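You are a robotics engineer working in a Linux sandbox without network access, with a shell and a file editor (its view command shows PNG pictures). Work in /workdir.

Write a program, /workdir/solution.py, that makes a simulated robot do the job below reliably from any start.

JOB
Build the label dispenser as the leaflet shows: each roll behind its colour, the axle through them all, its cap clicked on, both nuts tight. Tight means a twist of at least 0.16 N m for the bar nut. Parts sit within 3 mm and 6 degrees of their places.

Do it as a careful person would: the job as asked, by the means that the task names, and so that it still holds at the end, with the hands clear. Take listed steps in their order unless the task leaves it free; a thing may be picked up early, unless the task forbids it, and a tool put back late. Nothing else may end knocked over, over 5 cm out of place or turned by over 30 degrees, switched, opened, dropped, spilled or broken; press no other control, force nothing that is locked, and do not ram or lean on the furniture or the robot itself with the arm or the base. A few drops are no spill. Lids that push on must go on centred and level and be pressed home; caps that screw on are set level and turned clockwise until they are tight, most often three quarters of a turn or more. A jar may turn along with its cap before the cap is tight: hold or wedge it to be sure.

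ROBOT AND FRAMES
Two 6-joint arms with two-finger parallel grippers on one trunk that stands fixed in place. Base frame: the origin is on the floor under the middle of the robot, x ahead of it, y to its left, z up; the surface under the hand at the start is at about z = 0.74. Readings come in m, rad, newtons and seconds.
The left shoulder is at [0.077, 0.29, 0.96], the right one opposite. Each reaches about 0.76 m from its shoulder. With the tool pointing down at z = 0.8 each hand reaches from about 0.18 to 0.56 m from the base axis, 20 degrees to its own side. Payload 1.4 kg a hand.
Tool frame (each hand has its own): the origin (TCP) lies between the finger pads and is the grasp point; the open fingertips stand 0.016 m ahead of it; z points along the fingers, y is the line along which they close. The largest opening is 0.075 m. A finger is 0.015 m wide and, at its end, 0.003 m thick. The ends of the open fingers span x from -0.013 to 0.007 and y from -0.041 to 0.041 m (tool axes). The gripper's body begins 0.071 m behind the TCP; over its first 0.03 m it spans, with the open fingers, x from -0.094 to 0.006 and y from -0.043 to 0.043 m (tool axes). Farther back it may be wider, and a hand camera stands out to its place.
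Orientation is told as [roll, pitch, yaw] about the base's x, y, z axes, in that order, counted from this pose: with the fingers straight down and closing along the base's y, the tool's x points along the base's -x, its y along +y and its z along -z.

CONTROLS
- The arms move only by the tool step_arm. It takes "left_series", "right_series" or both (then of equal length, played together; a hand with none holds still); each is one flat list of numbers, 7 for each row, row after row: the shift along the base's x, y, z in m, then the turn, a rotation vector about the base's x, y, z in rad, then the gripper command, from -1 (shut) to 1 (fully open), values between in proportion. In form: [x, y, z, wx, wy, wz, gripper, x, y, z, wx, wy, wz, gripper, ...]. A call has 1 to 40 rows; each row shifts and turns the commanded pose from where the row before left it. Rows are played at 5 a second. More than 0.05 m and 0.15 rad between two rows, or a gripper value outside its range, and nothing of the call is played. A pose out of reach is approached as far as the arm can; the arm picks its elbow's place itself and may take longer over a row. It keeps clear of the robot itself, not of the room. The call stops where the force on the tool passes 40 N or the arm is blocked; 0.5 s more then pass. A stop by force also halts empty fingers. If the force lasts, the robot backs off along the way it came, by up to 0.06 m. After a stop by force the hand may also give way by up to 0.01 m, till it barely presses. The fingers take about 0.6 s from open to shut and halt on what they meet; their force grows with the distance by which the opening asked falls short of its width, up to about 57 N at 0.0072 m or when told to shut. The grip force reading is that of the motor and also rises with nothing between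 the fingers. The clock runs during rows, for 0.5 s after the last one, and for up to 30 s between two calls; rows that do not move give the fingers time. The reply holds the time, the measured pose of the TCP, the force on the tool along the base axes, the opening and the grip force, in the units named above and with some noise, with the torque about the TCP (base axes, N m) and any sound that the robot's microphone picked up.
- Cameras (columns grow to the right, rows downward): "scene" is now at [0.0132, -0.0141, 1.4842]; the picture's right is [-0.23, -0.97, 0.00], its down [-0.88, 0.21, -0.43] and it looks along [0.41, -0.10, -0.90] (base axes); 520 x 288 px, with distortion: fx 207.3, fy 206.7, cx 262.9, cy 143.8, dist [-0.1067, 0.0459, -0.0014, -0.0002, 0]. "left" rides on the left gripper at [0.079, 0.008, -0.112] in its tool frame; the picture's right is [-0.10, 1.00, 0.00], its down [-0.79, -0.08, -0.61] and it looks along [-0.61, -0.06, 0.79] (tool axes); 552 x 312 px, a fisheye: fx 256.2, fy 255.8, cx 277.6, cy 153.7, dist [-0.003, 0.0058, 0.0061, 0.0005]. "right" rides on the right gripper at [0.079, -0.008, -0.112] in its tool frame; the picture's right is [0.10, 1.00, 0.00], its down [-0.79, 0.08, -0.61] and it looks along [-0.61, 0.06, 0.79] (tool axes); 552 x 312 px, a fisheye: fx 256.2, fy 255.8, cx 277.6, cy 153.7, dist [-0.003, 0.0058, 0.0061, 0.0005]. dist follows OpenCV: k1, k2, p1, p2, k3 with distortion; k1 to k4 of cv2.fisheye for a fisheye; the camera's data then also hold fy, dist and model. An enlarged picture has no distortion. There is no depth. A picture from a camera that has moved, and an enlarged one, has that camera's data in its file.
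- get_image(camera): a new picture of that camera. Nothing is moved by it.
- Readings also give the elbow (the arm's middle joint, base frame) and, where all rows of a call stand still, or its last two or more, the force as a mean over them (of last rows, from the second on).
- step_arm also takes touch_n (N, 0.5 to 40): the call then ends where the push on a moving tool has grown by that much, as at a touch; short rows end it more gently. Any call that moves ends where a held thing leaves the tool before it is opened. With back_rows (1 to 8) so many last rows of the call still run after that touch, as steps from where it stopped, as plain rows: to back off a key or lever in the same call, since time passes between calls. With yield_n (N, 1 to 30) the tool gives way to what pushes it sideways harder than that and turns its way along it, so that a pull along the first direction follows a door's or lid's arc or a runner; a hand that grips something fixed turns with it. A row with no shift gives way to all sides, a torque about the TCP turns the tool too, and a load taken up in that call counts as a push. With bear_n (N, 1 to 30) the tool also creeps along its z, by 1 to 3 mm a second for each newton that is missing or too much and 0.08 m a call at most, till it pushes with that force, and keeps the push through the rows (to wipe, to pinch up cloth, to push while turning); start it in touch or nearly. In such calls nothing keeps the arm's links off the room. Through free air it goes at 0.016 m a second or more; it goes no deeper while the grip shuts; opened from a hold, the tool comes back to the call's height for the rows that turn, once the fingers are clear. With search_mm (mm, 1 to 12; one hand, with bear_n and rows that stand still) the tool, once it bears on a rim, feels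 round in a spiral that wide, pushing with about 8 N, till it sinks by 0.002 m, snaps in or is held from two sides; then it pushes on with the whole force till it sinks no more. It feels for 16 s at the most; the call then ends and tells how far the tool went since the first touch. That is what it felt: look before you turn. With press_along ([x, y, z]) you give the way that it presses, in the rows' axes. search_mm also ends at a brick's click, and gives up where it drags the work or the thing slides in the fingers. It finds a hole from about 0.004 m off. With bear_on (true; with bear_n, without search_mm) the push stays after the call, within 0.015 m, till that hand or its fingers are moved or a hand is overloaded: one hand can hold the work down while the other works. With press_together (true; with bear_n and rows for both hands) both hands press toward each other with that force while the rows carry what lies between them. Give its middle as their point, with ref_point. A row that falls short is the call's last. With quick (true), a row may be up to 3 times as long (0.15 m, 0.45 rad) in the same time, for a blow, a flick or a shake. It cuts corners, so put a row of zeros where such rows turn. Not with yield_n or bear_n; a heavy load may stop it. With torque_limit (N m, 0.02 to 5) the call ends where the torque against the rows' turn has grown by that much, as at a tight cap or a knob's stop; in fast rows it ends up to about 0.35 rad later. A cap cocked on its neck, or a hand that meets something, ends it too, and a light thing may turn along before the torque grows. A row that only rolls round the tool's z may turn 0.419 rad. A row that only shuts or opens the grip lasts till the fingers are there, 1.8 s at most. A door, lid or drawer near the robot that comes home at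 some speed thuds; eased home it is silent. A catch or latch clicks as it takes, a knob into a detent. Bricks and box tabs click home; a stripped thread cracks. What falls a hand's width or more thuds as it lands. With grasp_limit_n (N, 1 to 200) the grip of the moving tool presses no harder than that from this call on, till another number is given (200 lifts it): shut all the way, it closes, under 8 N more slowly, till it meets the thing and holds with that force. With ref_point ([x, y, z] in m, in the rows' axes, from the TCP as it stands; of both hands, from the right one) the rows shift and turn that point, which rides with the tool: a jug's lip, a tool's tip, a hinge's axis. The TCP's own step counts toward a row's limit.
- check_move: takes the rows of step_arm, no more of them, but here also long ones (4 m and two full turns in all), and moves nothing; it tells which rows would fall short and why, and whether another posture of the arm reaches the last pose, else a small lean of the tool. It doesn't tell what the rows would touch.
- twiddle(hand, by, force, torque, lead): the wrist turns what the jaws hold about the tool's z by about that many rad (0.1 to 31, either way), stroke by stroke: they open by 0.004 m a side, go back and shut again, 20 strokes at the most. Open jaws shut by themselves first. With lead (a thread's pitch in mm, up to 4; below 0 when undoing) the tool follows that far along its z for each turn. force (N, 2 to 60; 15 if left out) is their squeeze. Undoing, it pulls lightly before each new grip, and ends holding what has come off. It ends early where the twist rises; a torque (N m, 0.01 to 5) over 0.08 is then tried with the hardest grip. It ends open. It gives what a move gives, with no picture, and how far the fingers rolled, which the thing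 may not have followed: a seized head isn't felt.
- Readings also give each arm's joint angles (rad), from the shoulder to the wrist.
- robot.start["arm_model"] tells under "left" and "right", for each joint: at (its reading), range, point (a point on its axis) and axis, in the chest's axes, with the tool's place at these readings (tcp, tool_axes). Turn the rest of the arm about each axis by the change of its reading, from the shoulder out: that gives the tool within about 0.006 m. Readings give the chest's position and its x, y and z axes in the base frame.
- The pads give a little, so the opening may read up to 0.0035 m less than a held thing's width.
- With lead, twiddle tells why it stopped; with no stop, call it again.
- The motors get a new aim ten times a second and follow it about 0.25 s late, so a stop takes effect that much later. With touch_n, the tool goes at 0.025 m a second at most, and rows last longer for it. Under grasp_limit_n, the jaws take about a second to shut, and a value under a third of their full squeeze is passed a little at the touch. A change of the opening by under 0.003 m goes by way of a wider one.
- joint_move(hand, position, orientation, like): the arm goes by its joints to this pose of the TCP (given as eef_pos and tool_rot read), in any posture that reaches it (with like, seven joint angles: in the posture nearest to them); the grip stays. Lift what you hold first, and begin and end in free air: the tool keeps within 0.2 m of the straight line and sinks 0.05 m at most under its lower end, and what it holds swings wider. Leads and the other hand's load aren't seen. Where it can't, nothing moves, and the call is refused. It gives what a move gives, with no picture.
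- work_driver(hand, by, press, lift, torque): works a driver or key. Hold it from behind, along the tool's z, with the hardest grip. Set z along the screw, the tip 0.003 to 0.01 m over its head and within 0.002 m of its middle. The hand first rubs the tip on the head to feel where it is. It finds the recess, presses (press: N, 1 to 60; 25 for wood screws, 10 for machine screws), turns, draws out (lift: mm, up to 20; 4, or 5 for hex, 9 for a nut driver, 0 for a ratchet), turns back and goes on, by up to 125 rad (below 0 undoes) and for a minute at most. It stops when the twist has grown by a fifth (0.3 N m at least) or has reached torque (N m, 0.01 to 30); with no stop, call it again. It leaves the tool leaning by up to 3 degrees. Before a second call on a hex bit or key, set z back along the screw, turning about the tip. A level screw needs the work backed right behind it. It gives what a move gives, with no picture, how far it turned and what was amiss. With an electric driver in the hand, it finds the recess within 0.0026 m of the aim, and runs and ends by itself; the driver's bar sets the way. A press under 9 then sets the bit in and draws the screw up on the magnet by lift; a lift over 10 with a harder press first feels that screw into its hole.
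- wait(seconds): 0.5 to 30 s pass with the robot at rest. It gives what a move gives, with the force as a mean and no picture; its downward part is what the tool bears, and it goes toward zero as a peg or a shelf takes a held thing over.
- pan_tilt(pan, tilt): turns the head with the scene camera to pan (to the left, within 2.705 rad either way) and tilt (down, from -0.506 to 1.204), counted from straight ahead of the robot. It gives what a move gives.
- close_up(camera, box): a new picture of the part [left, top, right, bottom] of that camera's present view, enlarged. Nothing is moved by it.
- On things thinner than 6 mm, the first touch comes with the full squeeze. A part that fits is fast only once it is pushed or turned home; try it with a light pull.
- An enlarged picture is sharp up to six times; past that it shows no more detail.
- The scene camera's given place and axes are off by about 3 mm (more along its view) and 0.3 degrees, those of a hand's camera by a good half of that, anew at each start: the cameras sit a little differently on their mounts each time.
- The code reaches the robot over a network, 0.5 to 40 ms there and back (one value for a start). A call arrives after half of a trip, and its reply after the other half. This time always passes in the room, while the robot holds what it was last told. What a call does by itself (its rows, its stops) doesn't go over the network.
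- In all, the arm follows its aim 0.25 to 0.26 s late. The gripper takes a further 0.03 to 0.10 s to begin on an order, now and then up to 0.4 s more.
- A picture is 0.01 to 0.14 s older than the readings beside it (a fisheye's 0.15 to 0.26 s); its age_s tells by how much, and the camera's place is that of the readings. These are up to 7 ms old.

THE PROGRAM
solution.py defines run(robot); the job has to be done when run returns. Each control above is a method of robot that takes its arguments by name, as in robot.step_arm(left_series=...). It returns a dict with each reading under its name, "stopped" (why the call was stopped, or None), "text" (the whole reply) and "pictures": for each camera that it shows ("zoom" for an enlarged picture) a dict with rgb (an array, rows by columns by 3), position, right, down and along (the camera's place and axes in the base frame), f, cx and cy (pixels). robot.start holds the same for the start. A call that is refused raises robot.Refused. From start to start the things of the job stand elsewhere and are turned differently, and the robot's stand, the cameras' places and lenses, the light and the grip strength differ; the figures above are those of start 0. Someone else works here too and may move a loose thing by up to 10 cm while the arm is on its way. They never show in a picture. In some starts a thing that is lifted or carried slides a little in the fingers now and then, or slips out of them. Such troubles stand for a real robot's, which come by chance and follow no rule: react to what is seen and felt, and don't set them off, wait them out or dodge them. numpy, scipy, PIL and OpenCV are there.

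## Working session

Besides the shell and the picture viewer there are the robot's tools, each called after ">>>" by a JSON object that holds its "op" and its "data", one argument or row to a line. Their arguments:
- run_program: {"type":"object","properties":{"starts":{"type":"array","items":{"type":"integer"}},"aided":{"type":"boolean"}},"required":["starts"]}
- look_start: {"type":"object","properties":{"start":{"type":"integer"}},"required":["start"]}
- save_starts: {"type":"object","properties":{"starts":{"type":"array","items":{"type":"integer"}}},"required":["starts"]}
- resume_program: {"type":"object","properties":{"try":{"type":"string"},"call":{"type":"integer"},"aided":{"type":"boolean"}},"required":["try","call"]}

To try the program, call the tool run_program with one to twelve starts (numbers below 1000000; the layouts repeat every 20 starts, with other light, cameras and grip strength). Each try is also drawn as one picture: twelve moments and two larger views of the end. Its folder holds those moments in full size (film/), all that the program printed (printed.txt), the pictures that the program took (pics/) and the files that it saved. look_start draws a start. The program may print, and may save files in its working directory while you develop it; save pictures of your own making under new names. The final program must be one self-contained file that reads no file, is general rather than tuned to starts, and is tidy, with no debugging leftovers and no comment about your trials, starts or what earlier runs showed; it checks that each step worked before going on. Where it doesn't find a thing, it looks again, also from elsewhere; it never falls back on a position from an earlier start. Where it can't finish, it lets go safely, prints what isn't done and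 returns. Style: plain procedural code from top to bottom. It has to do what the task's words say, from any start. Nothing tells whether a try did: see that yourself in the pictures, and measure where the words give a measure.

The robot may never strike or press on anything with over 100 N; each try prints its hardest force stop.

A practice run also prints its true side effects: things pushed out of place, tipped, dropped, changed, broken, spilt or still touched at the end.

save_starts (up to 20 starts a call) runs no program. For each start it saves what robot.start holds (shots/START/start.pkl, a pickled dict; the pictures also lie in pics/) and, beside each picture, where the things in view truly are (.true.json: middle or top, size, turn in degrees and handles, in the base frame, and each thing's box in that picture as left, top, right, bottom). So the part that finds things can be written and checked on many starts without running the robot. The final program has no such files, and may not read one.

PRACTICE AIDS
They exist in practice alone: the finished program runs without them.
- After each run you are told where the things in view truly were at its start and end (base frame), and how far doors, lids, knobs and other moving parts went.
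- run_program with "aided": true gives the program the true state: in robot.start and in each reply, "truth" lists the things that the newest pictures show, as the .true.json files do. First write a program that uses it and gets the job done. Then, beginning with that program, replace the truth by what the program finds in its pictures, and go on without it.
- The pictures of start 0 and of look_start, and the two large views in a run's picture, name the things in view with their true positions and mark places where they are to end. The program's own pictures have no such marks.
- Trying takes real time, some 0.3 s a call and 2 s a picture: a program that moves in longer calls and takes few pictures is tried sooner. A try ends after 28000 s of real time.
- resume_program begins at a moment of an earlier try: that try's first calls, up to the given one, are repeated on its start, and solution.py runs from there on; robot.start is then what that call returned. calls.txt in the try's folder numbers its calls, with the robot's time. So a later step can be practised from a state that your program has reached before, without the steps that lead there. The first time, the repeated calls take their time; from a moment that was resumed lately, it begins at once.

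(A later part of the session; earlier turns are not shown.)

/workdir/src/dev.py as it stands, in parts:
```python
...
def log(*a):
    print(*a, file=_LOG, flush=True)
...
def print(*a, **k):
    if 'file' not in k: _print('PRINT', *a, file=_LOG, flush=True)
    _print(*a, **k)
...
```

```bash
cd /workdir && cat > rolls.py <<'E'
import re,sys,glob
for run in sorted(sum([glob.glob(f'runs/{a}*') for a in sys.argv[1:]],[])):
    name='';out={};L=open(run+'/log.txt').read().split('\n')
    for i,l in enumerate(L):
        if l.startswith('>> put_in'): name=' '.join(l.split()[2:5]).split('[')[0].strip()
        if l.startswith('>> push_axle'): name=''
        m=re.match(r'>> feel_along \w+ \. (\S+)',l)
        if m and name.startswith('roll') and float(m[1])>0.03:
            j=next(k for k in range(i,len(L)) if 'feel_along ->' in L[k])
            at=next(x for x in L[j:] if x.startswith('      at')).replace('[',' ').split()
            out.setdefault(name,[]).append(f"{float(at[2]):+.0f}@{float(at[3]):.0f}" if 'True' in L[j] else 'ok')
    print(run[5:],{k:' '.join(v) for k,v in out.items() if v!=['ok']})
E
python rolls.py 024 025; python rp.py 025_start73 2 1 623 | cut -c1-200
```

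```text
024_start41 {}
024_start42 {'roll 1': 'ok ok', 'roll 5': 'ok ok'}
024_start44 {}
024_start47 {'roll 1': 'ok ok', 'roll 5': 'ok ok'}
024_start49 {'roll 3': '+7@55 ok'}
024_start51 {}
024_start54 {'roll 1': 'ok ok'}
024_start55 {'roll 1': 'ok ok'}
025_start60 {'roll 2': '+2@55 -2@55 ok', 'roll 1': 'ok ok', 'roll 5': 'ok ok'}
025_start61 {'roll 1': 'ok ok', 'roll 5': 'ok ok'}
025_start62 {'roll 5': '+5@55 ok'}
025_start63 {}
025_start65 {}
025_start66 {'roll 1': 'ok ok'}
025_start67 {'roll 3': '+2@55 -5@55 ok', 'roll 1': 'ok ok', 'roll 5': 'ok ok'}
025_start68 {'roll 3': 'ok ok', 'roll 1': 'ok ok', 'roll 5': '+2@55 -7@55 +1@55 -8@55 +2@55 -6@55 ok'}
025_start69 {}
025_start71 {'roll 3': 'ok ok', 'roll 1': 'ok ok'}
025_start72 {}
025_start73 {'roll 5': 'ok ok'}
623 roll 5 0.73 {'share': np.float64(0.7266187050359713), 'count': 139, 'surprise': np.float64(2.0709819425169824)} [ 0.33 -1.97  2.44  0.58  0.03  0.55]
```

```bash
cd /workdir && ls && wc -l src/*.py
```

```text
ba1.py
ba2.py
ba3.py
ba4.py
ba5.py
build.py
caps.py
dims.py
dims2.py
dump
e1.py
e2.py
e3.py
e4.py
e5.py
ed1.py
ex.sh
exp1.py
exp10.py
exp11.py
exp12.py
exp13.py
exp2.py
exp3.py
exp4.py
exp5.py
exp6.py
exp7.py
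exp8.py
exp9.py
explib.py
fing.py
fits
fm.py
forces.py
fs.py
geo0.py
kv.py
lg.sh
lint.py
meas.py
mont.py
off.py
pics
rect.py
rolls.py
rp.py
runs
shots
slides.py
solution.py
src
src_bak1
src_bak2
src_bak3
src_bak4
src_bak5
start0
t1.py
t10.py
t11.py
t12.py
t13.py
t14.py
t2.py
t20.py
t21.py
t22.py
t23.py
t24.py
t25.py
t26.py
t3.py
t30.py
t31.py
t32.py
t33.py
t34.py
t35.py
t36.py
t37.py
t4.py
t5.py
t6.py
t7.py
t8.py
t9.py
tmp
  101 src/a_geometry.py
  162 src/b_shapes.py
  183 src/c_filter.py
  327 src/d_vision.py
  162 src/dev.py
   93 src/e_motion.py
  183 src/f_search.py
  128 src/g_planning.py
  294 src/h_handling.py
  268 src/j_assembly.py
   82 src/k_job.py
 1983 total
```

```bash
cd /workdir && cat src/a_geometry.py src/b_shapes.py
```

```text
"""Builds the label dispenser: guide bar, nuts, end plates, dividers, rolls, axle and cap.

The arms' own readings are a few millimetres and degrees off, so every step is guided by pictures.
One Kalman filter holds the errors of the arms and cameras and the poses of all parts; it is fed by
fitting the parts' outlines to the edges in enlarged pictures.
"""
import itertools

import cv2
import numpy as np
from scipy.spatial import ConvexHull

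HANDS = ("left", "right")
X, Y, Z = np.eye(3)
TOOL_DOWN = np.diag([-1.0, 1.0, -1.0])
MAX_OPENING = 0.075
ARM_STIFFNESS = 1500   # N/m, in a soft posture

ROBOT = {}    # the robot, its newest readings and the cameras' lenses
ARMS = {}     # for each hand: kinematic model, read pose, opening, what it holds
FRAMES = {}   # parts, fingers and cameras, each posed on a parent frame
BELIEF = {}   # the filter's state vector and covariance


class Trouble(Exception):
    """A step did not work."""


# ---------------------------------------------------------------- rigid motions

def turn(vector):
    """Rotation matrix of a rotation vector."""
    return cv2.Rodrigues(np.asarray(vector, float))[0]


def turn_vector(rotation):
    """Rotation vector of a rotation matrix."""
    sine = (rotation - rotation.T)[[2, 0, 1], [1, 2, 0]] / 2
    if np.linalg.norm(sine) < 1e-3 and np.trace(rotation) > 0:
        return sine
    return cv2.Rodrigues(np.ascontiguousarray(rotation))[0].ravel()


def pose(position=(0, 0, 0), rotation=np.eye(3)):
    matrix = np.eye(4)
    matrix[:3, :3] = rotation
    matrix[:3, 3] = position
    return matrix


def inverse(matrix):
    return pose(-matrix[:3, :3].T @ matrix[:3, 3], matrix[:3, :3].T)


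def apply(matrix, points):
    return np.asarray(points, float) @ matrix[:3, :3].T + matrix[:3, 3]


def shifted(matrix, shift):
    return pose(shift) @ matrix


def turned_about(point, vector):
    """The motion that turns everything about an axis through a point."""
    rotation = turn(vector)
    return pose(point - rotation @ point, rotation)


def difference(goal, start):
    """Shift and rotation vector that lead from one pose to another."""
    return np.r_[goal[:3, 3] - start[:3, 3], turn_vector(goal[:3, :3] @ start[:3, :3].T)]


def unit(vector):
    return vector / np.linalg.norm(vector, axis=-1, keepdims=True)


def angle_between(first, second):
    return np.arctan2(np.linalg.norm(np.cross(first, second)), first @ second)


def shortest_turn(start, end):
    """Rotation vector that takes one direction to another."""
    axis = np.cross(start, end)
    return axis / max(np.linalg.norm(axis), 1e-9) * angle_between(start, end)


def spins(axis, count):
    return [pose(rotation=turn(2 * np.pi * index / count * axis)) for index in range(count)]


def downward(yaw=0.0, pitch=0.0, roll=0.0):
    """Tool orientation: straight down, then tilted, then turned about the vertical."""
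    return turn(yaw * Z) @ turn(pitch * Y) @ turn(roll * X) @ TOOL_DOWN


def twists(axes, points):
    """Columns of velocity at the origin and spin, for turns about axes through points."""
    return np.vstack([np.cross(points, axes).T, axes.T])


# ---------------------------------------------------------------- the kit and the hands (metres)

BOARD_HEIGHT = 0.009
BOARD_FRONT, BOARD_BACK, BOARD_HALF = -0.113, 0.163, 0.428
BASE_HEIGHT = 0.022
BASE_FRONT, BASE_BACK, BASE_HALF = -0.068, 0.040, 0.145
SLOT_PITCH, SLOT_DEPTH = 0.034, 0.014
STUD_X, STUD_Y, STUD_HEIGHT, WASHER_HEIGHT = -0.052, 0.128, 0.0226, 0.0016
BAR_HEIGHT = 0.012
PLATE_RADIUS, PLATE_FOOT, PLATE_HALF, PLATE_HOLE = 0.028, 0.044, 0.0025, 0.0063
AXLE_HEIGHT = PLATE_FOOT - SLOT_DEPTH
AXLE_HALF, KNOB_LENGTH = 0.121, 0.020
ROLL_RADIUS, ROLL_HALF = 0.027, 0.012
NUT_HEIGHT, NUT_BOSS, NUT_PITCH = 0.017, 0.005, 0.001
CAP_HALF = 0.010
FINGER_TIP = 0.0156
ALONG_Y = pose(rotation=turn(-np.pi / 2 * X))


def polyline(corners, step=0.003, closed=False):
    """Edge samples, each a point and a direction, along straight lines."""
    corners = np.array(corners, float)
    ends = np.roll(corners, -1, axis=0) if closed else corners[1:]
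    samples = []
    for start, end in zip(corners, ends):
        count = max(1, round(np.linalg.norm(end - start) / step))
        along = (np.arange(count)[:, None] + 0.5) / count
        samples.append(np.hstack([start + along * (end - start), np.tile(unit(end - start), (count, 1))]))
    return np.vstack(samples)


def ring(radius, centre, count=32):
    """Edge samples on a circle about the z axis."""
    angles = np.linspace(0, 2 * np.pi, count, endpoint=False)
    outward = np.c_[np.cos(angles), np.sin(angles), 0 * angles]
    return np.hstack([np.array(centre) + radius * outward, np.cross(Z, outward)])


def placed(matrix, edges):
    return np.hstack([apply(matrix, edges[:, :3]), edges[:, 3:] @ matrix[:3, :3].T])


def rectangle(xs, ys, z):
    return [(xs[0], ys[0], z), (xs[1], ys[0], z), (xs[1], ys[1], z), (xs[0], ys[1], z)]


def box(xs, ys, zs):
    return np.array(list(itertools.product(xs, ys, zs)), float)


def turned_body(profile, count=24):
    """Corners of a body of revolution about z, given as (radius, height) pairs."""
    return np.vstack([ring(radius, (0, 0, height), count)[:, :3] for radius, height in profile])


def shape(edges=(), solids=(), rounds=()):
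    """A model: sharp edges, convex solids (as corners) and cylinders (pose, radius, from, to)."""
    planes = [np.unique(ConvexHull(corners).equations.round(7), axis=0) for corners in solids]
    edges = np.vstack([np.zeros((0, 6)), *edges])
    return {"edges": edges, "rounds": list(rounds), "corners": list(solids), "planes": planes,
            "points": np.vstack([edges[:, :3], *solids])}


def base_shape():
    outline = (BASE_FRONT, BASE_BACK), (-BASE_HALF, BASE_HALF)
    edges = [polyline(rectangle(*outline, 0), 0.004, True)]
    solids, rounds = [box(*outline, (-BASE_HEIGHT, 0))], []
    for y in np.arange(-3, 4) * SLOT_PITCH:
        edges.append(polyline(rectangle((-0.0285, 0.0285), (y - 0.003, y + 0.003), 0), 0.003, True))
    for y, side in itertools.product(np.arange(-2.5, 3) * SLOT_PITCH, (-1, 1)):
        section = [(0.006, 0), (0.0195, 0), (0.0205, 0.011)]
        solids.append(np.array([(side * x, y + half, z) for x, z in section for half in (-0.01, 0.01)]))
    for y in (-STUD_Y, STUD_Y):
        stud = pose((STUD_X, y, 0))
        edges.append(ring(0.008, (STUD_X, y, WASHER_HEIGHT), 16))
        solids.append(apply(stud, turned_body([(0.003, 0), (0.003, STUD_HEIGHT)], 12)))
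        rounds.append((stud, 0.003, 0.004, STUD_HEIGHT - 0.002))
    return shape(edges, solids, rounds)


def bar_shape():
    outline, top = ((-0.008, 0.008), (-0.14, 0.14)), BAR_HEIGHT / 2
    edges = [polyline(rectangle(*outline, z), 0.004, True) for z in (-top, top)]
    edges += [polyline([(x, y, -top), (x, y, top)]) for x, y in itertools.product(*outline)]
    edges += [ring(0.0036, (0, y, z), 16) for y in (-STUD_Y, STUD_Y) for z in (-top, top)]
    return shape(edges, [box(*outline, (-top, top))])


def plate_shape():
    """The origin is the middle of the hole; the plate's thickness lies along y."""
    arc = [(PLATE_RADIUS * np.cos(a), PLATE_RADIUS * np.sin(a)) for a in np.linspace(0, np.pi, 11)]
    outline = arc + [(-PLATE_RADIUS, -PLATE_FOOT), (PLATE_RADIUS, -PLATE_FOOT)]
    faces = [np.array([(x, y, z) for x, z in outline]) for y in (-PLATE_HALF, PLATE_HALF)]
    edges = [polyline(face, 0.0025, True) for face in faces]
    edges += [polyline([faces[0][k], faces[1][k]], 0.001) for k in (-2, -1)]
    edges += [placed(ALONG_Y, ring(PLATE_HOLE, (0, 0, y), 20)) for y in (-PLATE_HALF, PLATE_HALF)]
    return shape(edges, [np.vstack(faces)])


def roll_shape():
    edges = [placed(ALONG_Y, ring(radius, (0, 0, y), count))
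             for y in (-ROLL_HALF, ROLL_HALF) for radius, count in ((ROLL_RADIUS, 64), (0.012, 20))]
    body = turned_body([(ROLL_RADIUS, -ROLL_HALF), (ROLL_RADIUS, ROLL_HALF)])
    return shape(edges, [apply(ALONG_Y, body)], [(ALONG_Y, ROLL_RADIUS, -ROLL_HALF, ROLL_HALF)])


def axle_shape():
    """The tip points along y."""
    neck, cone = KNOB_LENGTH - AXLE_HALF, AXLE_HALF - 0.007
    knob = [(0.012, 0.001 - AXLE_HALF), (0.012, neck)]
    edges = [placed(ALONG_Y, ring(radius, (0, 0, y), 32)) for radius, y in knob]
    edges.append(placed(ALONG_Y, ring(0.002, (0, 0, AXLE_HALF), 12)))
    bodies = [turned_body(knob), turned_body([(0.005, neck), (0.005, cone), (0.002, AXLE_HALF)], 16)]
    rounds = [(ALONG_Y, 0.012, knob[0][1], neck), (ALONG_Y, 0.005, neck, cone)]
    return shape(edges, [apply(ALONG_Y, body) for body in bodies], rounds)


def nut_shape():
    """The origin is the middle of the underside."""
    head = [(0.0118, NUT_BOSS + 0.0004), (0.0118, NUT_HEIGHT - 0.001), (0.0109, NUT_HEIGHT)]
    boss = [(0.0073, 0), (0.0073, NUT_BOSS)]
    edges = [ring(radius, (0, 0, z), 40) for radius, z in head[:2]]
    edges += [ring(0.0033, (0, 0, NUT_HEIGHT), 32), ring(0.0073, (0, 0, 0), 20)]
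    return shape(edges, [turned_body(head), turned_body(boss)], [(pose(), 0.012, head[0][1], head[1][1])])


def cap_shape():
    """The closed end points along z."""
    profile = [(0.012, -CAP_HALF), (0.012, CAP_HALF - 0.002), (0.010, CAP_HALF)]
    edges = [ring(radius, (0, 0, z), 40) for radius, z in profile]
    return shape(edges, [turned_body(profile)], [(pose(), 0.012, -CAP_HALF, CAP_HALF - 0.002)])


def finger_shape(side):
    """One finger in tool axes, with its pad in the plane y = 0."""
    mirror = np.array([1, side, 1])
    tip = box((-0.0057, 0.0058), (0, 0.0029), (FINGER_TIP,)) * mirror
    knee = box((-0.0291, 0.0056), (0, 0.0079), (-0.0105,)) * mirror
    root = box((-0.083, 0.007), (0, 0.0305), (-0.071,)) * mirror
    edges = [polyline([tip[2], tip[0], knee[0]], 0.001),
             polyline([tip[3], knee[3], 0.7 * knee[3] + 0.3 * root[3]], 0.001)]
    return shape(edges, [np.vstack([tip, knee]), np.vstack([knee, root])])


def hand_shape():
    """The gripper's body and motor in tool axes."""
    motor = apply(pose((-0.044, 0, 0)), turned_body([(0.032, -0.19), (0.032, -0.09)], 12))
    return shape([], [box((-0.094, 0.006), (-0.048, 0.048), (-0.101, -0.071)), motor])


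SHAPES = {"base": base_shape(), "bar": bar_shape(), "plate": plate_shape(), "roll": roll_shape(),
          "axle": axle_shape(), "nut": nut_shape(), "cap": cap_shape(), "hand": hand_shape(),
          "finger -1": finger_shape(-1), "finger 1": finger_shape(1), "none": shape(),
          "camera": shape([], [box((-0.016, 0.016), (-0.016, 0.016), (-0.032, -0.002))]),
          "axle stand": shape([], [box((-0.01, 0.01), (y - 0.01, y + 0.01), (-0.019, 0.004)) for y in (-0.066, 0.073)]),
          "plate stand": shape([], [box((-0.038, 0.038), (-0.022, 0.022), (-0.046, -0.031))]),
          "board": shape([], [box((BOARD_FRONT - 0.003, BOARD_BACK + 0.003), (-BOARD_HALF - 0.003, BOARD_HALF + 0.003),
                                  (-BASE_HEIGHT - 2 * BOARD_HEIGHT, -BASE_HEIGHT))]),
          "leaflet": shape([], [box((0.205, 0.3), (-0.23, 0.23), (-BASE_HEIGHT, 0.3))])}
OBSTACLES = ("base", "bar", "plate", "roll", "axle", "nut", "cap", "leaflet")
```

```bash
cd /workdir && cat src/c_filter.py src/d_vision.py
```

```text
# ---------------------------------------------------------------- kinematics

def chain(hand, angles):
    """The tool's pose and each joint's axis and place at these joint angles."""
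    arm = ARMS[hand]
    motion, axes, points = pose(), [], []
    for axis, point, angle in zip(arm["axes"], arm["points"], angles - arm["home"]):
        axes.append(motion[:3, :3] @ axis)
        points.append(apply(motion, point))
        motion = motion @ turned_about(point, angle * axis)
    return motion @ arm["tool"], np.array(axes), np.array(points)


def joints_for(hand, goal):
    """Joint angles that put the tool at a pose, and the smallest room that a joint has left."""
    arm = ARMS[hand]
    reach = goal[:3, 3] - 0.044 * goal[:3, 0] - 0.15 * goal[:3, 2] - arm["points"][0]
    heading = np.arctan2(reach[1], reach[0]) * arm["axes"][0][2]
    angles = np.array([heading, 0.6, 1.5, 1.0, 1.57, 0.0])
    for _ in range(25):
        tool, axes, points = chain(hand, angles)
        error = difference(goal, tool)
        if np.abs(error).max() < 1e-4:
            low, high = arm["range"].T
            return angles, min((angles - low).min(), (high - angles).min(), 0.4 * angles[2] ** 2)
        jacobian = twists(axes, points - tool[:3, 3])
        step = np.linalg.solve(jacobian.T @ jacobian + 1e-5 * np.eye(6), jacobian.T @ error)
        angles = angles + step / max(1.0, np.abs(step).max() / 0.6)
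    return angles, -1.0


def gravity_torques(tool, axes, points):
    """Rough torque of the arm's own weight on each joint."""
    weights = [(1, 1.5, points[1:3].mean(0)), (2, 1.0, points[2:4].mean(0)), (3, 0.5, points[4]),
               (5, 0.9, apply(tool, (-0.03, 0, -0.11)))]
    torques = np.zeros(6)
    for last, mass, centre in weights:
        moments = np.cross(centre - points, -9.81 * mass * Z)
        torques[:last + 1] += (moments * axes).sum(1)[:last + 1]
    return torques


# ---------------------------------------------------------------- the filter

SHOULDER_ERROR = np.array([0.008, 0.005, 0.004, 0.007, 0.012, 0.004])
JOINT_OFFSET = np.array([0.01, 0.015, 0.015, 0.045, 0.045, 0.05])
JOINT_SAG = np.array([0, 0.0008, 0.001, 0.009, 0.011, 0])
JOINT_PLAY = np.array([0.003, 0.002, 0.003, 0.003, 0.003, 0.003])
SCENE_CAMERA_ERROR = np.array([0.003, 0.003, 0.005, 0.005, 0.005, 0.005])


def new_states(spread, mean=0.0):
    """Appends states to the filter and returns their indices."""
    count = len(BELIEF["mean"])
    BELIEF["mean"] = np.r_[BELIEF["mean"], np.zeros(len(spread)) + mean]
    BELIEF["cov"] = np.pad(BELIEF["cov"], (0, len(spread)))
    indices = np.arange(count, count + len(spread))
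    BELIEF["cov"][indices, indices] = np.square(spread)
    return indices


def fade(indices, keep, spread):
    """Lets states forget: each keeps a share of its value and tends to the given spread."""
    BELIEF["mean"][indices] *= keep
    BELIEF["cov"][indices] *= np.reshape(keep, (-1, 1))
    BELIEF["cov"][:, indices] *= keep
    BELIEF["cov"][indices, indices] += (1 - np.square(keep)) * np.square(spread)


def set_frame(name, parent, local, spread, kind=None):
    """Poses a frame on its parent, forgetting what was known of it."""
    if name not in FRAMES:
        FRAMES[name] = {"states": new_states(np.zeros(6)), "kind": kind or "none"}
    FRAMES[name].update(parent=parent, local=local, lost=False)
    fade(FRAMES[name]["states"], np.zeros(6), spread)


def arm_error(hand, angles, mean):
    """The motion from the read to the true tool pose, and its change with the filter's states."""
    arm = ARMS[hand]
    read, axes, points = chain(hand, angles)
    torques = gravity_torques(read, axes, points)
    error = mean[arm["offset"]] + mean[arm["play"]] + mean[arm["sag"]] * torques
    true, axes, points = chain(hand, angles + error)
    shoulder = shifted(turned_about(arm["points"][0], mean[arm["shoulder"][3:]]), mean[arm["shoulder"][:3]])
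    joints = twists(axes @ shoulder[:3, :3].T, apply(shoulder, points))
    jacobian = np.zeros((6, len(mean)))
    jacobian[:, arm["shoulder"]] = np.hstack([np.eye(6, 3), twists(np.eye(3), arm["points"][0])])
    jacobian[:, arm["offset"]] = jacobian[:, arm["play"]] = joints
    jacobian[:, arm["sag"]] = joints * torques
    return shoulder @ true @ inverse(read), jacobian


def frame(name, mean):
    """The pose of a hand or frame, and its twist for a change of each of the filter's states."""
    if name == "room":
        return pose(), np.zeros((6, len(mean)))
    if name in HANDS:
        error, jacobian = arm_error(name, ARMS[name]["angles"], mean)
        return error @ ARMS[name]["read"], jacobian
    entry = FRAMES[name]
    matrix, jacobian = frame(entry["parent"], mean)
    error = mean[entry["states"]]
    matrix = matrix @ entry["local"] @ pose(error[:3], turn(error[3:]))
    jacobian[:3, entry["states"][:3]] = matrix[:3, :3] @ turn(-error[3:])
    jacobian[:, entry["states"][3:]] = twists(matrix[:3, :3].T, matrix[:3, 3])
    return matrix, jacobian


def where(name, seen_from="room"):
    """The best estimate of a pose."""
    return inverse(frame(seen_from, BELIEF["mean"])[0]) @ frame(name, BELIEF["mean"])[0]


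def doubt(name, seen_from):
    """The standard deviation of a frame's position, as seen from another."""
    relative = frame(name, BELIEF["mean"])[1] - frame(seen_from, BELIEF["mean"])[1]
    shift = relative[:3] + np.cross(relative[3:].T, where(name)[:3, 3]).T
    return np.sqrt(np.trace(shift @ BELIEF["cov"] @ shift.T))


def reading_for(hand, goal):
    """The pose that the arm reads when the tool truly is at the goal, with its joint angles."""
    mean = BELIEF["mean"].copy()
    mean[ARMS[hand]["play"]] = 0
    reading = inverse(arm_error(hand, ARMS[hand]["angles"], mean)[0]) @ goal
    angles, room = joints_for(hand, reading)
    return inverse(arm_error(hand, angles, mean)[0]) @ goal, angles, room


def note_readings(reply):
    """Takes over the readings of a reply, and lets the filter follow the arms."""
    ROBOT["last"] = reply
    ROBOT["heard"] += str(reply.get("heard", ""))
    for hand in HANDS:
        arm = ARMS[hand]
        roll, pitch, yaw = reply[hand + "_tool_rot"]
        angles = np.array(reply[hand + "_joint angles"])[arm["joints"]]
        travel = np.abs(angles - arm["angles"])
        if travel.max() > 0:
            fade(arm["play"], np.exp(-travel / 0.02 - travel.max() / 0.2), JOINT_PLAY)
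            BELIEF["cov"][arm["offset"], arm["offset"]] += min(travel.max(), 0.5) * 0.002 ** 2
        arm.update(read=pose(reply[hand + "_eef_pos"], downward(yaw, pitch, roll)), angles=angles,
                   gap=reply[hand + "_finger_gap"])
        for side in (-1, 1):
            FRAMES[f"{hand} finger {side}"]["local"] = pose(side * arm["gap"] / 2 * Y)


def camera_pose(picture):
    axes = np.array([picture["right"], picture["down"], picture["along"]], float).T
    return pose(picture["position"], turn(turn_vector(axes)))


def set_up(robot):
    """Fills the tables from what the robot tells at the start."""
    start = robot.start
    for table in (ROBOT, ARMS, FRAMES, BELIEF):
        table.clear()
    ROBOT.update(robot=robot, lenses=dict(start["pictures"]), random=np.random.default_rng(0), heard="",
                 stands=[])
    BELIEF.update(mean=np.zeros(0), cov=np.zeros((0, 0)))
    chest = pose(start["chest position"], np.array(start["chest axes"], float).T)
    for hand in HANDS:
        model = start["arm_model"][hand]
        joints = np.flatnonzero(np.abs(model["axis"]).sum(1))
        home = np.array(model["at"])[joints]
        ARMS[hand] = {
            "joints": joints, "home": home, "angles": home, "range": np.array(model["range"])[joints],
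            "axes": unit(np.array(model["axis"])[joints]) @ chest[:3, :3].T,
            "points": apply(chest, np.array(model["point"])[joints]),
            "tool": chest @ pose(model["tcp"], turn(turn_vector(np.array(model["tool_axes"]).T))),
            "shoulder": new_states(SHOULDER_ERROR), "offset": new_states(JOINT_OFFSET), "play": new_states(JOINT_PLAY),
            "sag": new_states(JOINT_SAG / 2, JOINT_SAG), "opening": MAX_OPENING, "holds": None}
        set_frame(hand + " body", hand, pose(), np.zeros(6), "hand")
        for side in (-1, 1):
            set_frame(f"{hand} finger {side}", hand, pose(), np.zeros(6), f"finger {side}")
    note_readings(start)
    for hand in HANDS:
        mount = inverse(ARMS[hand]["read"]) @ camera_pose(start["pictures"][hand])
        set_frame(hand + " camera", hand, mount, [0.002] * 3 + [0.003] * 3, "camera")
    set_frame("scene camera", "room", camera_pose(start["pictures"]["scene"]), SCENE_CAMERA_ERROR)


# ---------------------------------------------------------------- pictures and outlines

DIRECTIONS = 8


def lens_pixels(camera, points):
    """Where points appear in a camera's whole picture."""
    lens = ROBOT["lenses"][camera]
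    x, y, z = apply(inverse(where(camera + " camera")), points).T
    radius = np.hypot(x, y) + 1e-9
    if lens["model"] == "fisheye":
        bent = np.arctan2(radius, z)
    else:
        slope = np.minimum(radius / np.maximum(z, 1e-3), 1.6)
        bent = slope * (1 + lens["dist"][0] * slope ** 2 + lens["dist"][1] * slope ** 4)
    return np.c_[x, y] * (lens["f"] * bent / radius)[:, None] + (lens["cx"], lens["cy"])


def greenness(image):
    return 2 * image[..., 1] - image[..., 0] - image[..., 2]


def mat_pixels(image):
    """Where the green mat fills the neighbourhood of a pixel: its lines and shadows belong to no part."""
    image = cv2.medianBlur(image, 5)
    green = greenness(image)
    mat = (green > 0.14) & (green < 0.5) & (np.abs(image[..., 0] - image[..., 2]) < 0.25)
    mat &= green > 0.72 * np.median(green[mat] if mat.any() else 0)
    return cv2.erode(cv2.dilate(np.uint8(mat), np.ones((3, 3))), np.ones((9, 9))) > 0


def prepare(camera, picture):
    """A view: the picture, with the nearest edge pixel of each direction for every pixel."""
    image = cv2.GaussianBlur(np.log(picture["rgb"].astype(np.float32) + 30), (0, 0), 0.8)
    green = cv2.GaussianBlur(greenness(image), (0, 0), 0.8)
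    gradients = [cv2.Sobel(np.dstack([image, green]), cv2.CV_32F, *order) * 250 for order in ((1, 0), (0, 1))]
    channel = np.hypot(*gradients).argmax(2)[..., None]
    across, down = [np.take_along_axis(gradient, channel, 2)[..., 0] for gradient in gradients]
    mat = mat_pixels(image)
    edges = (cv2.Canny(across.astype(np.int16), down.astype(np.int16), 35, 70, L2gradient=True) > 0) & ~mat
    direction = np.arctan2(down, across) * DIRECTIONS / np.pi
    nearest = np.full((DIRECTIONS, *edges.shape, 2), -999, np.int16)
    for index in range(DIRECTIONS):
        mask = edges & (np.abs((direction - index + DIRECTIONS / 2) % DIRECTIONS - DIRECTIONS / 2) < 0.9)
        if mask.any():
            labels = cv2.distanceTransformWithLabels(np.uint8(~mask), cv2.DIST_L2, 5,
                                                     labelType=cv2.DIST_LABEL_PIXEL)[1]
            nearest[index] = np.argwhere(mask)[:, ::-1].astype(np.int16)[labels - 1]
    hsv = cv2.cvtColor(picture["rgb"].astype(np.float32) / 255, cv2.COLOR_RGB2HSV)
    return {"camera": camera + " camera", "rgb": picture["rgb"], "hsv": hsv, "nearest": nearest,
            "image": np.dstack([np.exp(0.5 * image), 6 * green]), "mat": mat, "f": picture["f"], "centre": np.array([picture["cx"], picture["cy"]]),
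            "size": np.array(edges.shape[::-1])}


def pixel_box(camera, points, margin):
    """The corners of the part of a camera's picture that covers the points and a margin round them."""
    points = np.reshape(points, (-1, 1, 3)) + box(*[(-margin, margin)] * 3)
    pixels = lens_pixels(camera, points.reshape(-1, 3))
    size = np.array(ROBOT["lenses"][camera]["rgb"].shape[1::-1])
    low = np.clip(pixels.min(0), 0, size - 40)
    return low, np.clip(pixels.max(0), low + 40, size)


def enlarge(camera, low, high):
    reply = ROBOT["robot"].close_up(camera=camera, box=[int(value) for value in (*low, *high)])
    picture = reply["pictures"]["zoom"]
    if camera in HANDS:
        ARMS[camera]["read"] = camera_pose(picture) @ inverse(FRAMES[camera + " camera"]["local"])
    return picture


def look(camera, points, margin=0.01):
    """An enlarged view that covers the points, with a margin in metres round them."""
    return prepare(camera, enlarge(camera, *pixel_box(camera, points, margin)))


def stitch(pictures, points):
    """One view of the points, put together from enlarged pictures of the scene camera."""
    focus = 850.0
    seen = apply(inverse(where("scene camera")), points)
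    pixels = focus * np.clip(seen[:, :2] / seen[:, 2:], -1.3, 1.3)
    size = np.ptp(pixels, axis=0).astype(int)
    total, weight = np.zeros((size[1], size[0], 3)), np.full((size[1], size[0], 1), 1e-6)
    for picture in pictures:
        scale = focus / picture["f"]
        shift = -pixels.min(0) - scale * np.array([picture["cx"], picture["cy"]])
        warp = np.c_[scale * np.eye(2), shift]
        share = np.outer(*map(np.bartlett, picture["rgb"].shape[:2]))
        share = cv2.warpAffine(share, warp, size)[..., None]
        total += share * cv2.warpAffine(picture["rgb"], warp, size, flags=cv2.INTER_CUBIC)
        weight += share
    centre = -pixels.min(0)
    return prepare("scene", {"rgb": np.uint8(total / weight), "f": focus, "cx": centre[0], "cy": centre[1]})


def overview(points):
    """A sharp view of a wide area from the scene camera."""
    low, high = pixel_box("scene", points, 0)
    tile = np.minimum((140, 78), high - low)
    starts = [np.linspace(first, last, int(np.ceil((last - first) / (0.8 * length))) + 1)
              for first, last, length in zip(low, high - tile, tile)]
    return stitch([enlarge("scene", start, start + tile) for start in itertools.product(*starts)], points)


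def project(view, points):
    """Pixels of points that are given in the camera's axes."""
    return view["centre"] + view["f"] * points[..., :2] / np.maximum(points[..., 2:], 1e-3)


def inside(view, pixels, border=3):
    return ((pixels > border) & (pixels < view["size"] - 1 - border)).all(-1)


def behind(planes, eye, points, grow):
    """Which points a convex solid, grown by a margin, hides from the eye."""
    start = planes[:, :3] @ eye + planes[:, 3] - grow
    fall = start - (points @ planes[:, :3].T + planes[:, 3] - grow)
    crossing = start / np.where(np.abs(fall) < 1e-12, 1e-12, fall)
    enter = np.where(fall >= 0, crossing, 0).max(1, initial=0)
    return enter < np.where(fall < 0, crossing, 1).min(1, initial=1)


def behind_arm(hand, eye, points):
    """Which points the links of an arm hide from the eye."""
    joints = chain(hand, ARMS[hand]["angles"])[2]
    links = [np.linspace(joints[k], joints[k + 1], count) for k, count in ((1, 8), (2, 8), (3, 3))]
    centres, rays = np.vstack(links) - eye, points - eye
    along = np.clip(rays @ centres.T / (rays ** 2).sum(1)[:, None], 0, 1)
    return (np.linalg.norm(along[..., None] * rays[:, None] - centres, axis=2) < 0.045).any(1)


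def all_poses(mean):
    """The pose of every frame."""
    poses = {name: frame(name, mean)[0] for name in ("room", *HANDS)}
    while len(poses) < len(FRAMES) + 3:
        for name, entry in FRAMES.items():
            if name not in poses and entry["parent"] in poses:
                error = mean[entry["states"]]
                poses[name] = poses[entry["parent"]] @ entry["local"] @ pose(error[:3], turn(error[3:]))
    return poses


def unhidden(camera, points, poses, own=None):
    """Which points a camera sees past the parts, hands and arms."""
    eye = poses[camera][:3, 3]
    hidden = np.zeros(len(points), bool)
    for name, entry in FRAMES.items():
        if name not in poses or entry["lost"] and name != own:
            continue
        into = inverse(poses[name])
        local_eye, local_points = apply(into, eye), apply(into, points)
        for planes in SHAPES[entry["kind"]]["planes"]:
            hidden |= behind(planes, local_eye, local_points, -0.0002 if name == own else 0.0003)
    if camera == "scene camera" and "left" in poses:
        hidden |= behind_arm("left", eye, points) | behind_arm("right", eye, points)
    return ~hidden


def outline(name, eye, focus):
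    """A part's edges and, for an eye in the part's axes, the outlines of round faces that show wide enough."""
    model = SHAPES[FRAMES[name]["kind"]]
    edges = [model["edges"]]
    for matrix, radius, start, end in model["rounds"]:
        x, y, _ = apply(inverse(matrix), eye)
        if 1.5 < np.hypot(x, y) / radius < focus / 6:
            for side in (-1, 1):
                angle = np.arctan2(y, x) + side * np.arccos(radius / np.hypot(x, y))
                ends = [(radius * np.cos(angle), radius * np.sin(angle), z) for z in (start, end)]
                edges.append(placed(matrix, polyline(ends, 0.002 if end - start < 0.05 else 0.003)))
    return np.vstack(edges)


def inner_twins(edges, pixels, normals):
    """Which samples lie just inside another edge, too near it to be told apart in the picture."""
    outward = normals * np.sign(((pixels - pixels.sum(0) / max(len(pixels), 1)) * normals).sum(1))[:, None]
    ahead = outward @ pixels.T - (outward * pixels).sum(1)[:, None]
    first, second = np.nonzero((ahead > 0) & (ahead < 3) & (np.abs(edges[:, 3:] @ edges[:, 3:].T) > 0.995))
    apart = edges[second, :3] - edges[first, :3]
    along = np.abs((apart * edges[first, 3:]).sum(1))
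    twins = (along < 0.0025) & (np.linalg.norm(apart, axis=1) > along + 0.0015)
    return np.isin(np.arange(len(edges)), first[twins])


def direction_index(normals):
    return np.round(np.arctan2(normals[:, 1], normals[:, 0]) * DIRECTIONS / np.pi).astype(int) % DIRECTIONS


def row_and_column(view, pixels):
    """Indices into a picture, for pixels of any shape (..., 2)."""
    column, row = np.moveaxis(np.clip(np.round(pixels), 0, view["size"] - 1).astype(int), -1, 0)
    return row, column


def visible_edges(view, name, poses):
    """Point, pixel and normal in the picture of each edge sample that a view should show."""
    camera, part = poses[view["camera"]], poses[name]
    edges = placed(part, outline(name, apply(inverse(part), camera[:3, 3]), view["f"]))
    seen = placed(inverse(camera), edges)
    pixels = project(view, seen[:, :3])
    along = project(view, seen[:, :3] + 1e-4 * seen[:, 3:]) - pixels
    keep = inside(view, pixels) & (seen[:, 2] > 0.03)
    keep &= np.linalg.norm(along, axis=1) * seen[:, 2] > 2e-5 * view["f"]
    keep[keep] = unhidden(view["camera"], edges[keep, :3], poses, name)
    normals = unit(along[:, ::-1] * (-1, 1) + 1e-12)
    keep[keep] = ~inner_twins(edges[keep], pixels[keep], normals[keep])
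    cells = np.c_[pixels // 4, direction_index(normals)]
    keep = np.flatnonzero(keep)[np.sort(np.unique(cells[keep], axis=0, return_index=True)[1])]
    return edges[keep, :3], pixels[keep], normals[keep]


def expected_edges(view, name, poses):
    """Pixel, normal and the pixel's change with the part's twist, for each visible edge sample."""
    points, pixels, normals = visible_edges(view, name, poses)
    camera = poses[view["camera"]]
    seen = apply(inverse(camera), points)
    slopes = camera[:3, :2].T - (seen[:, :2] / seen[:, 2:])[..., None] * camera[:3, 2]
    slopes *= (view["f"] / seen[:, 2])[:, None, None]
    change = np.concatenate([slopes, np.cross(points[:, None], slopes)], axis=2)
    return pixels, normals, change


def nearest_edges(view, pixels, normals):
    """For pixels of any shape (..., samples, 2): the way to the nearest edge of the same direction."""
    return view["nearest"][(direction_index(normals), *row_and_column(view, pixels))] - pixels


def fine_edges(view, pixels, normals, reach):
    """The distance along each normal to the edge there, to a fraction of a pixel, or NaN."""
    steps = np.arange(-reach - 1.5, reach + 1.6, 0.5)
    profile = 0
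    for aside in (-1.5, 0, 1.5):
        grid = (pixels + aside * normals[:, ::-1] * (-1, 1))[:, None] + steps[:, None] * normals[:, None]
        profile = profile + cv2.remap(view["image"], grid.astype(np.float32), None, cv2.INTER_LINEAR,
                                      borderMode=cv2.BORDER_REPLICATE) / 3
    contrast = np.linalg.norm(profile[:, 4:] - profile[:, :-4], axis=2)
    before, middle, after, steps = contrast[:, :-2], contrast[:, 1:-1], contrast[:, 2:], steps[3:-3]
    peaks = (middle >= before) & (middle > after) & (middle > 0.35)
    best = np.argmax(peaks * np.sqrt(middle) * np.exp(-(steps / reach) ** 2), axis=1)
    before, middle, after = [values[np.arange(len(best)), best] for values in (before, middle, after)]
    offsets = steps[best] + 0.25 * (before - after) / np.minimum(before - 2 * middle + after, -1e-6)
    on_mat = view["mat"][row_and_column(view, pixels + offsets[:, None] * normals)]
    return np.where(peaks.any(1) & ~on_mat, offsets, np.nan)


def search_outline(views, expected, changes):
    """Tries many poses from the prior, slides each onto the nearest edges, and returns the best."""
    every = [slice(None, None, 1 + len(pixels) // 160) for pixels, _, _ in expected]
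    size = changes[0].shape[2]
    spread = max(np.sqrt(np.mean(np.square(change).sum((1, 2)))) for change in changes if len(change))
    guesses = ROBOT["random"].normal(size=(int(np.clip(spread * 12, 30, 300)), size)) * 1.2
    guesses[0] = 0
    for width in np.geomspace(np.clip(spread / 2, 2, 10), 1.2, 9):
        information, pull, score = np.eye(size), -guesses, -0.3 * np.square(guesses).sum(1)
        for view, (pixels, normals, _), change, some in zip(views, expected, changes, every):
            pixels, normals, change = pixels[some], normals[some], change[some]
            ways = nearest_edges(view, pixels + np.einsum("nij,gj->gni", change, guesses), normals)
            weights = 1 / (1 + np.square(ways).sum(2) / width ** 2) ** 2
            slopes = np.einsum("ni,nij->nj", normals, change)
            information = information + (weights[..., None] * slopes).transpose(0, 2, 1) @ slopes / width ** 2
            pull = pull + (weights * (ways * normals).sum(2)) @ slopes / width ** 2
            score = score + np.sqrt(weights).sum(1)
        best = guesses[np.argmax(score)]
        guesses = guesses + np.linalg.solve(information, pull[..., None])[..., 0]
    return best


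def fit(name, views, least=0.5):
    """Fits a part's outline to the views and updates the filter; tells the share of it that is found, or 0."""
    mean, cov = BELIEF["mean"], BELIEF["cov"]
    relative = np.vstack([frame(name, mean)[1] - frame(view["camera"], mean)[1] for view in views])
    variances, axes = np.linalg.eigh(relative @ cov @ relative.T)
    axes = axes[:, variances > 1e-12] / np.sqrt(variances[variances > 1e-12])
    gain = cov @ relative.T @ axes
    motions = (relative @ gain).reshape(len(views), 6, -1)
    guess = np.zeros(gain.shape[1])
    for reach in (None, 4, 2.5, 2):
        poses = all_poses(mean + gain @ guess)
        expected = [expected_edges(view, name, poses) for view in views]
        changes = [change @ motion for (_, _, change), motion in zip(expected, motions)]
        if sum(map(len, changes)) < 15:
            return 0.0
        if reach is None:
            guess = search_outline(views, expected, changes)
            continue
        offsets, slopes, weights = [], [], []
        for view, (pixels, normals, _), change in zip(views, expected, changes):
            if len(pixels):
                offsets.append(fine_edges(view, pixels, normals, reach))
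                slopes.append(np.einsum("ni,nij->nj", normals, change))
                weights.append(np.full(len(pixels), min(1.0, 60 / len(pixels))))
        offsets, slopes, weights = np.concatenate(offsets), np.vstack(slopes), np.concatenate(weights)
        found, offsets = ~np.isnan(offsets), np.nan_to_num(offsets)
        step = np.zeros_like(guess)
        for _ in range(4):
            trust = weights * found / (1 + np.square((offsets - slopes @ step) / (0.3 * reach)))
            information = np.eye(len(guess)) + (slopes.T * trust) @ slopes
            step = np.linalg.solve(information, slopes.T @ (trust * offsets) - guess)
        guess = guess + step
    share = np.mean(found & (np.abs(offsets - slopes @ step) < 1.0))
    FRAMES[name]["match"] = {"share": share, "count": len(found), "surprise": np.linalg.norm(guess)}
    if share < least or np.linalg.norm(guess) > 7:
        return 0.0
    BELIEF["mean"] = mean + gain @ guess
    BELIEF["cov"] = cov - gain @ (np.eye(len(guess)) - np.linalg.inv(information)) @ gain.T
    return share


def refit(name, views, modes, scales=(1, 3), least=0.5):
    """Fits a part that may have moved by multiples of some twists; a wider move must match clearly better."""
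    states, before = np.ix_(FRAMES[name]["states"], FRAMES[name]["states"]), dict(BELIEF)
    best, outcome = 0.0, before
    for index, scale in enumerate(scales):
        BELIEF.update(mean=before["mean"], cov=before["cov"].copy())
        BELIEF["cov"][states] += scale ** 2 * modes.T @ modes
        score = fit(name, views, least) - 0.07 * index
        if score > best:
            best, outcome = score, dict(BELIEF)
        if best > 0.75:
            break
    BELIEF.update(outcome)
    return best > 0


def corners_of(name):
    return apply(where(name), np.vstack(SHAPES[FRAMES[name]["kind"]]["corners"]))
```

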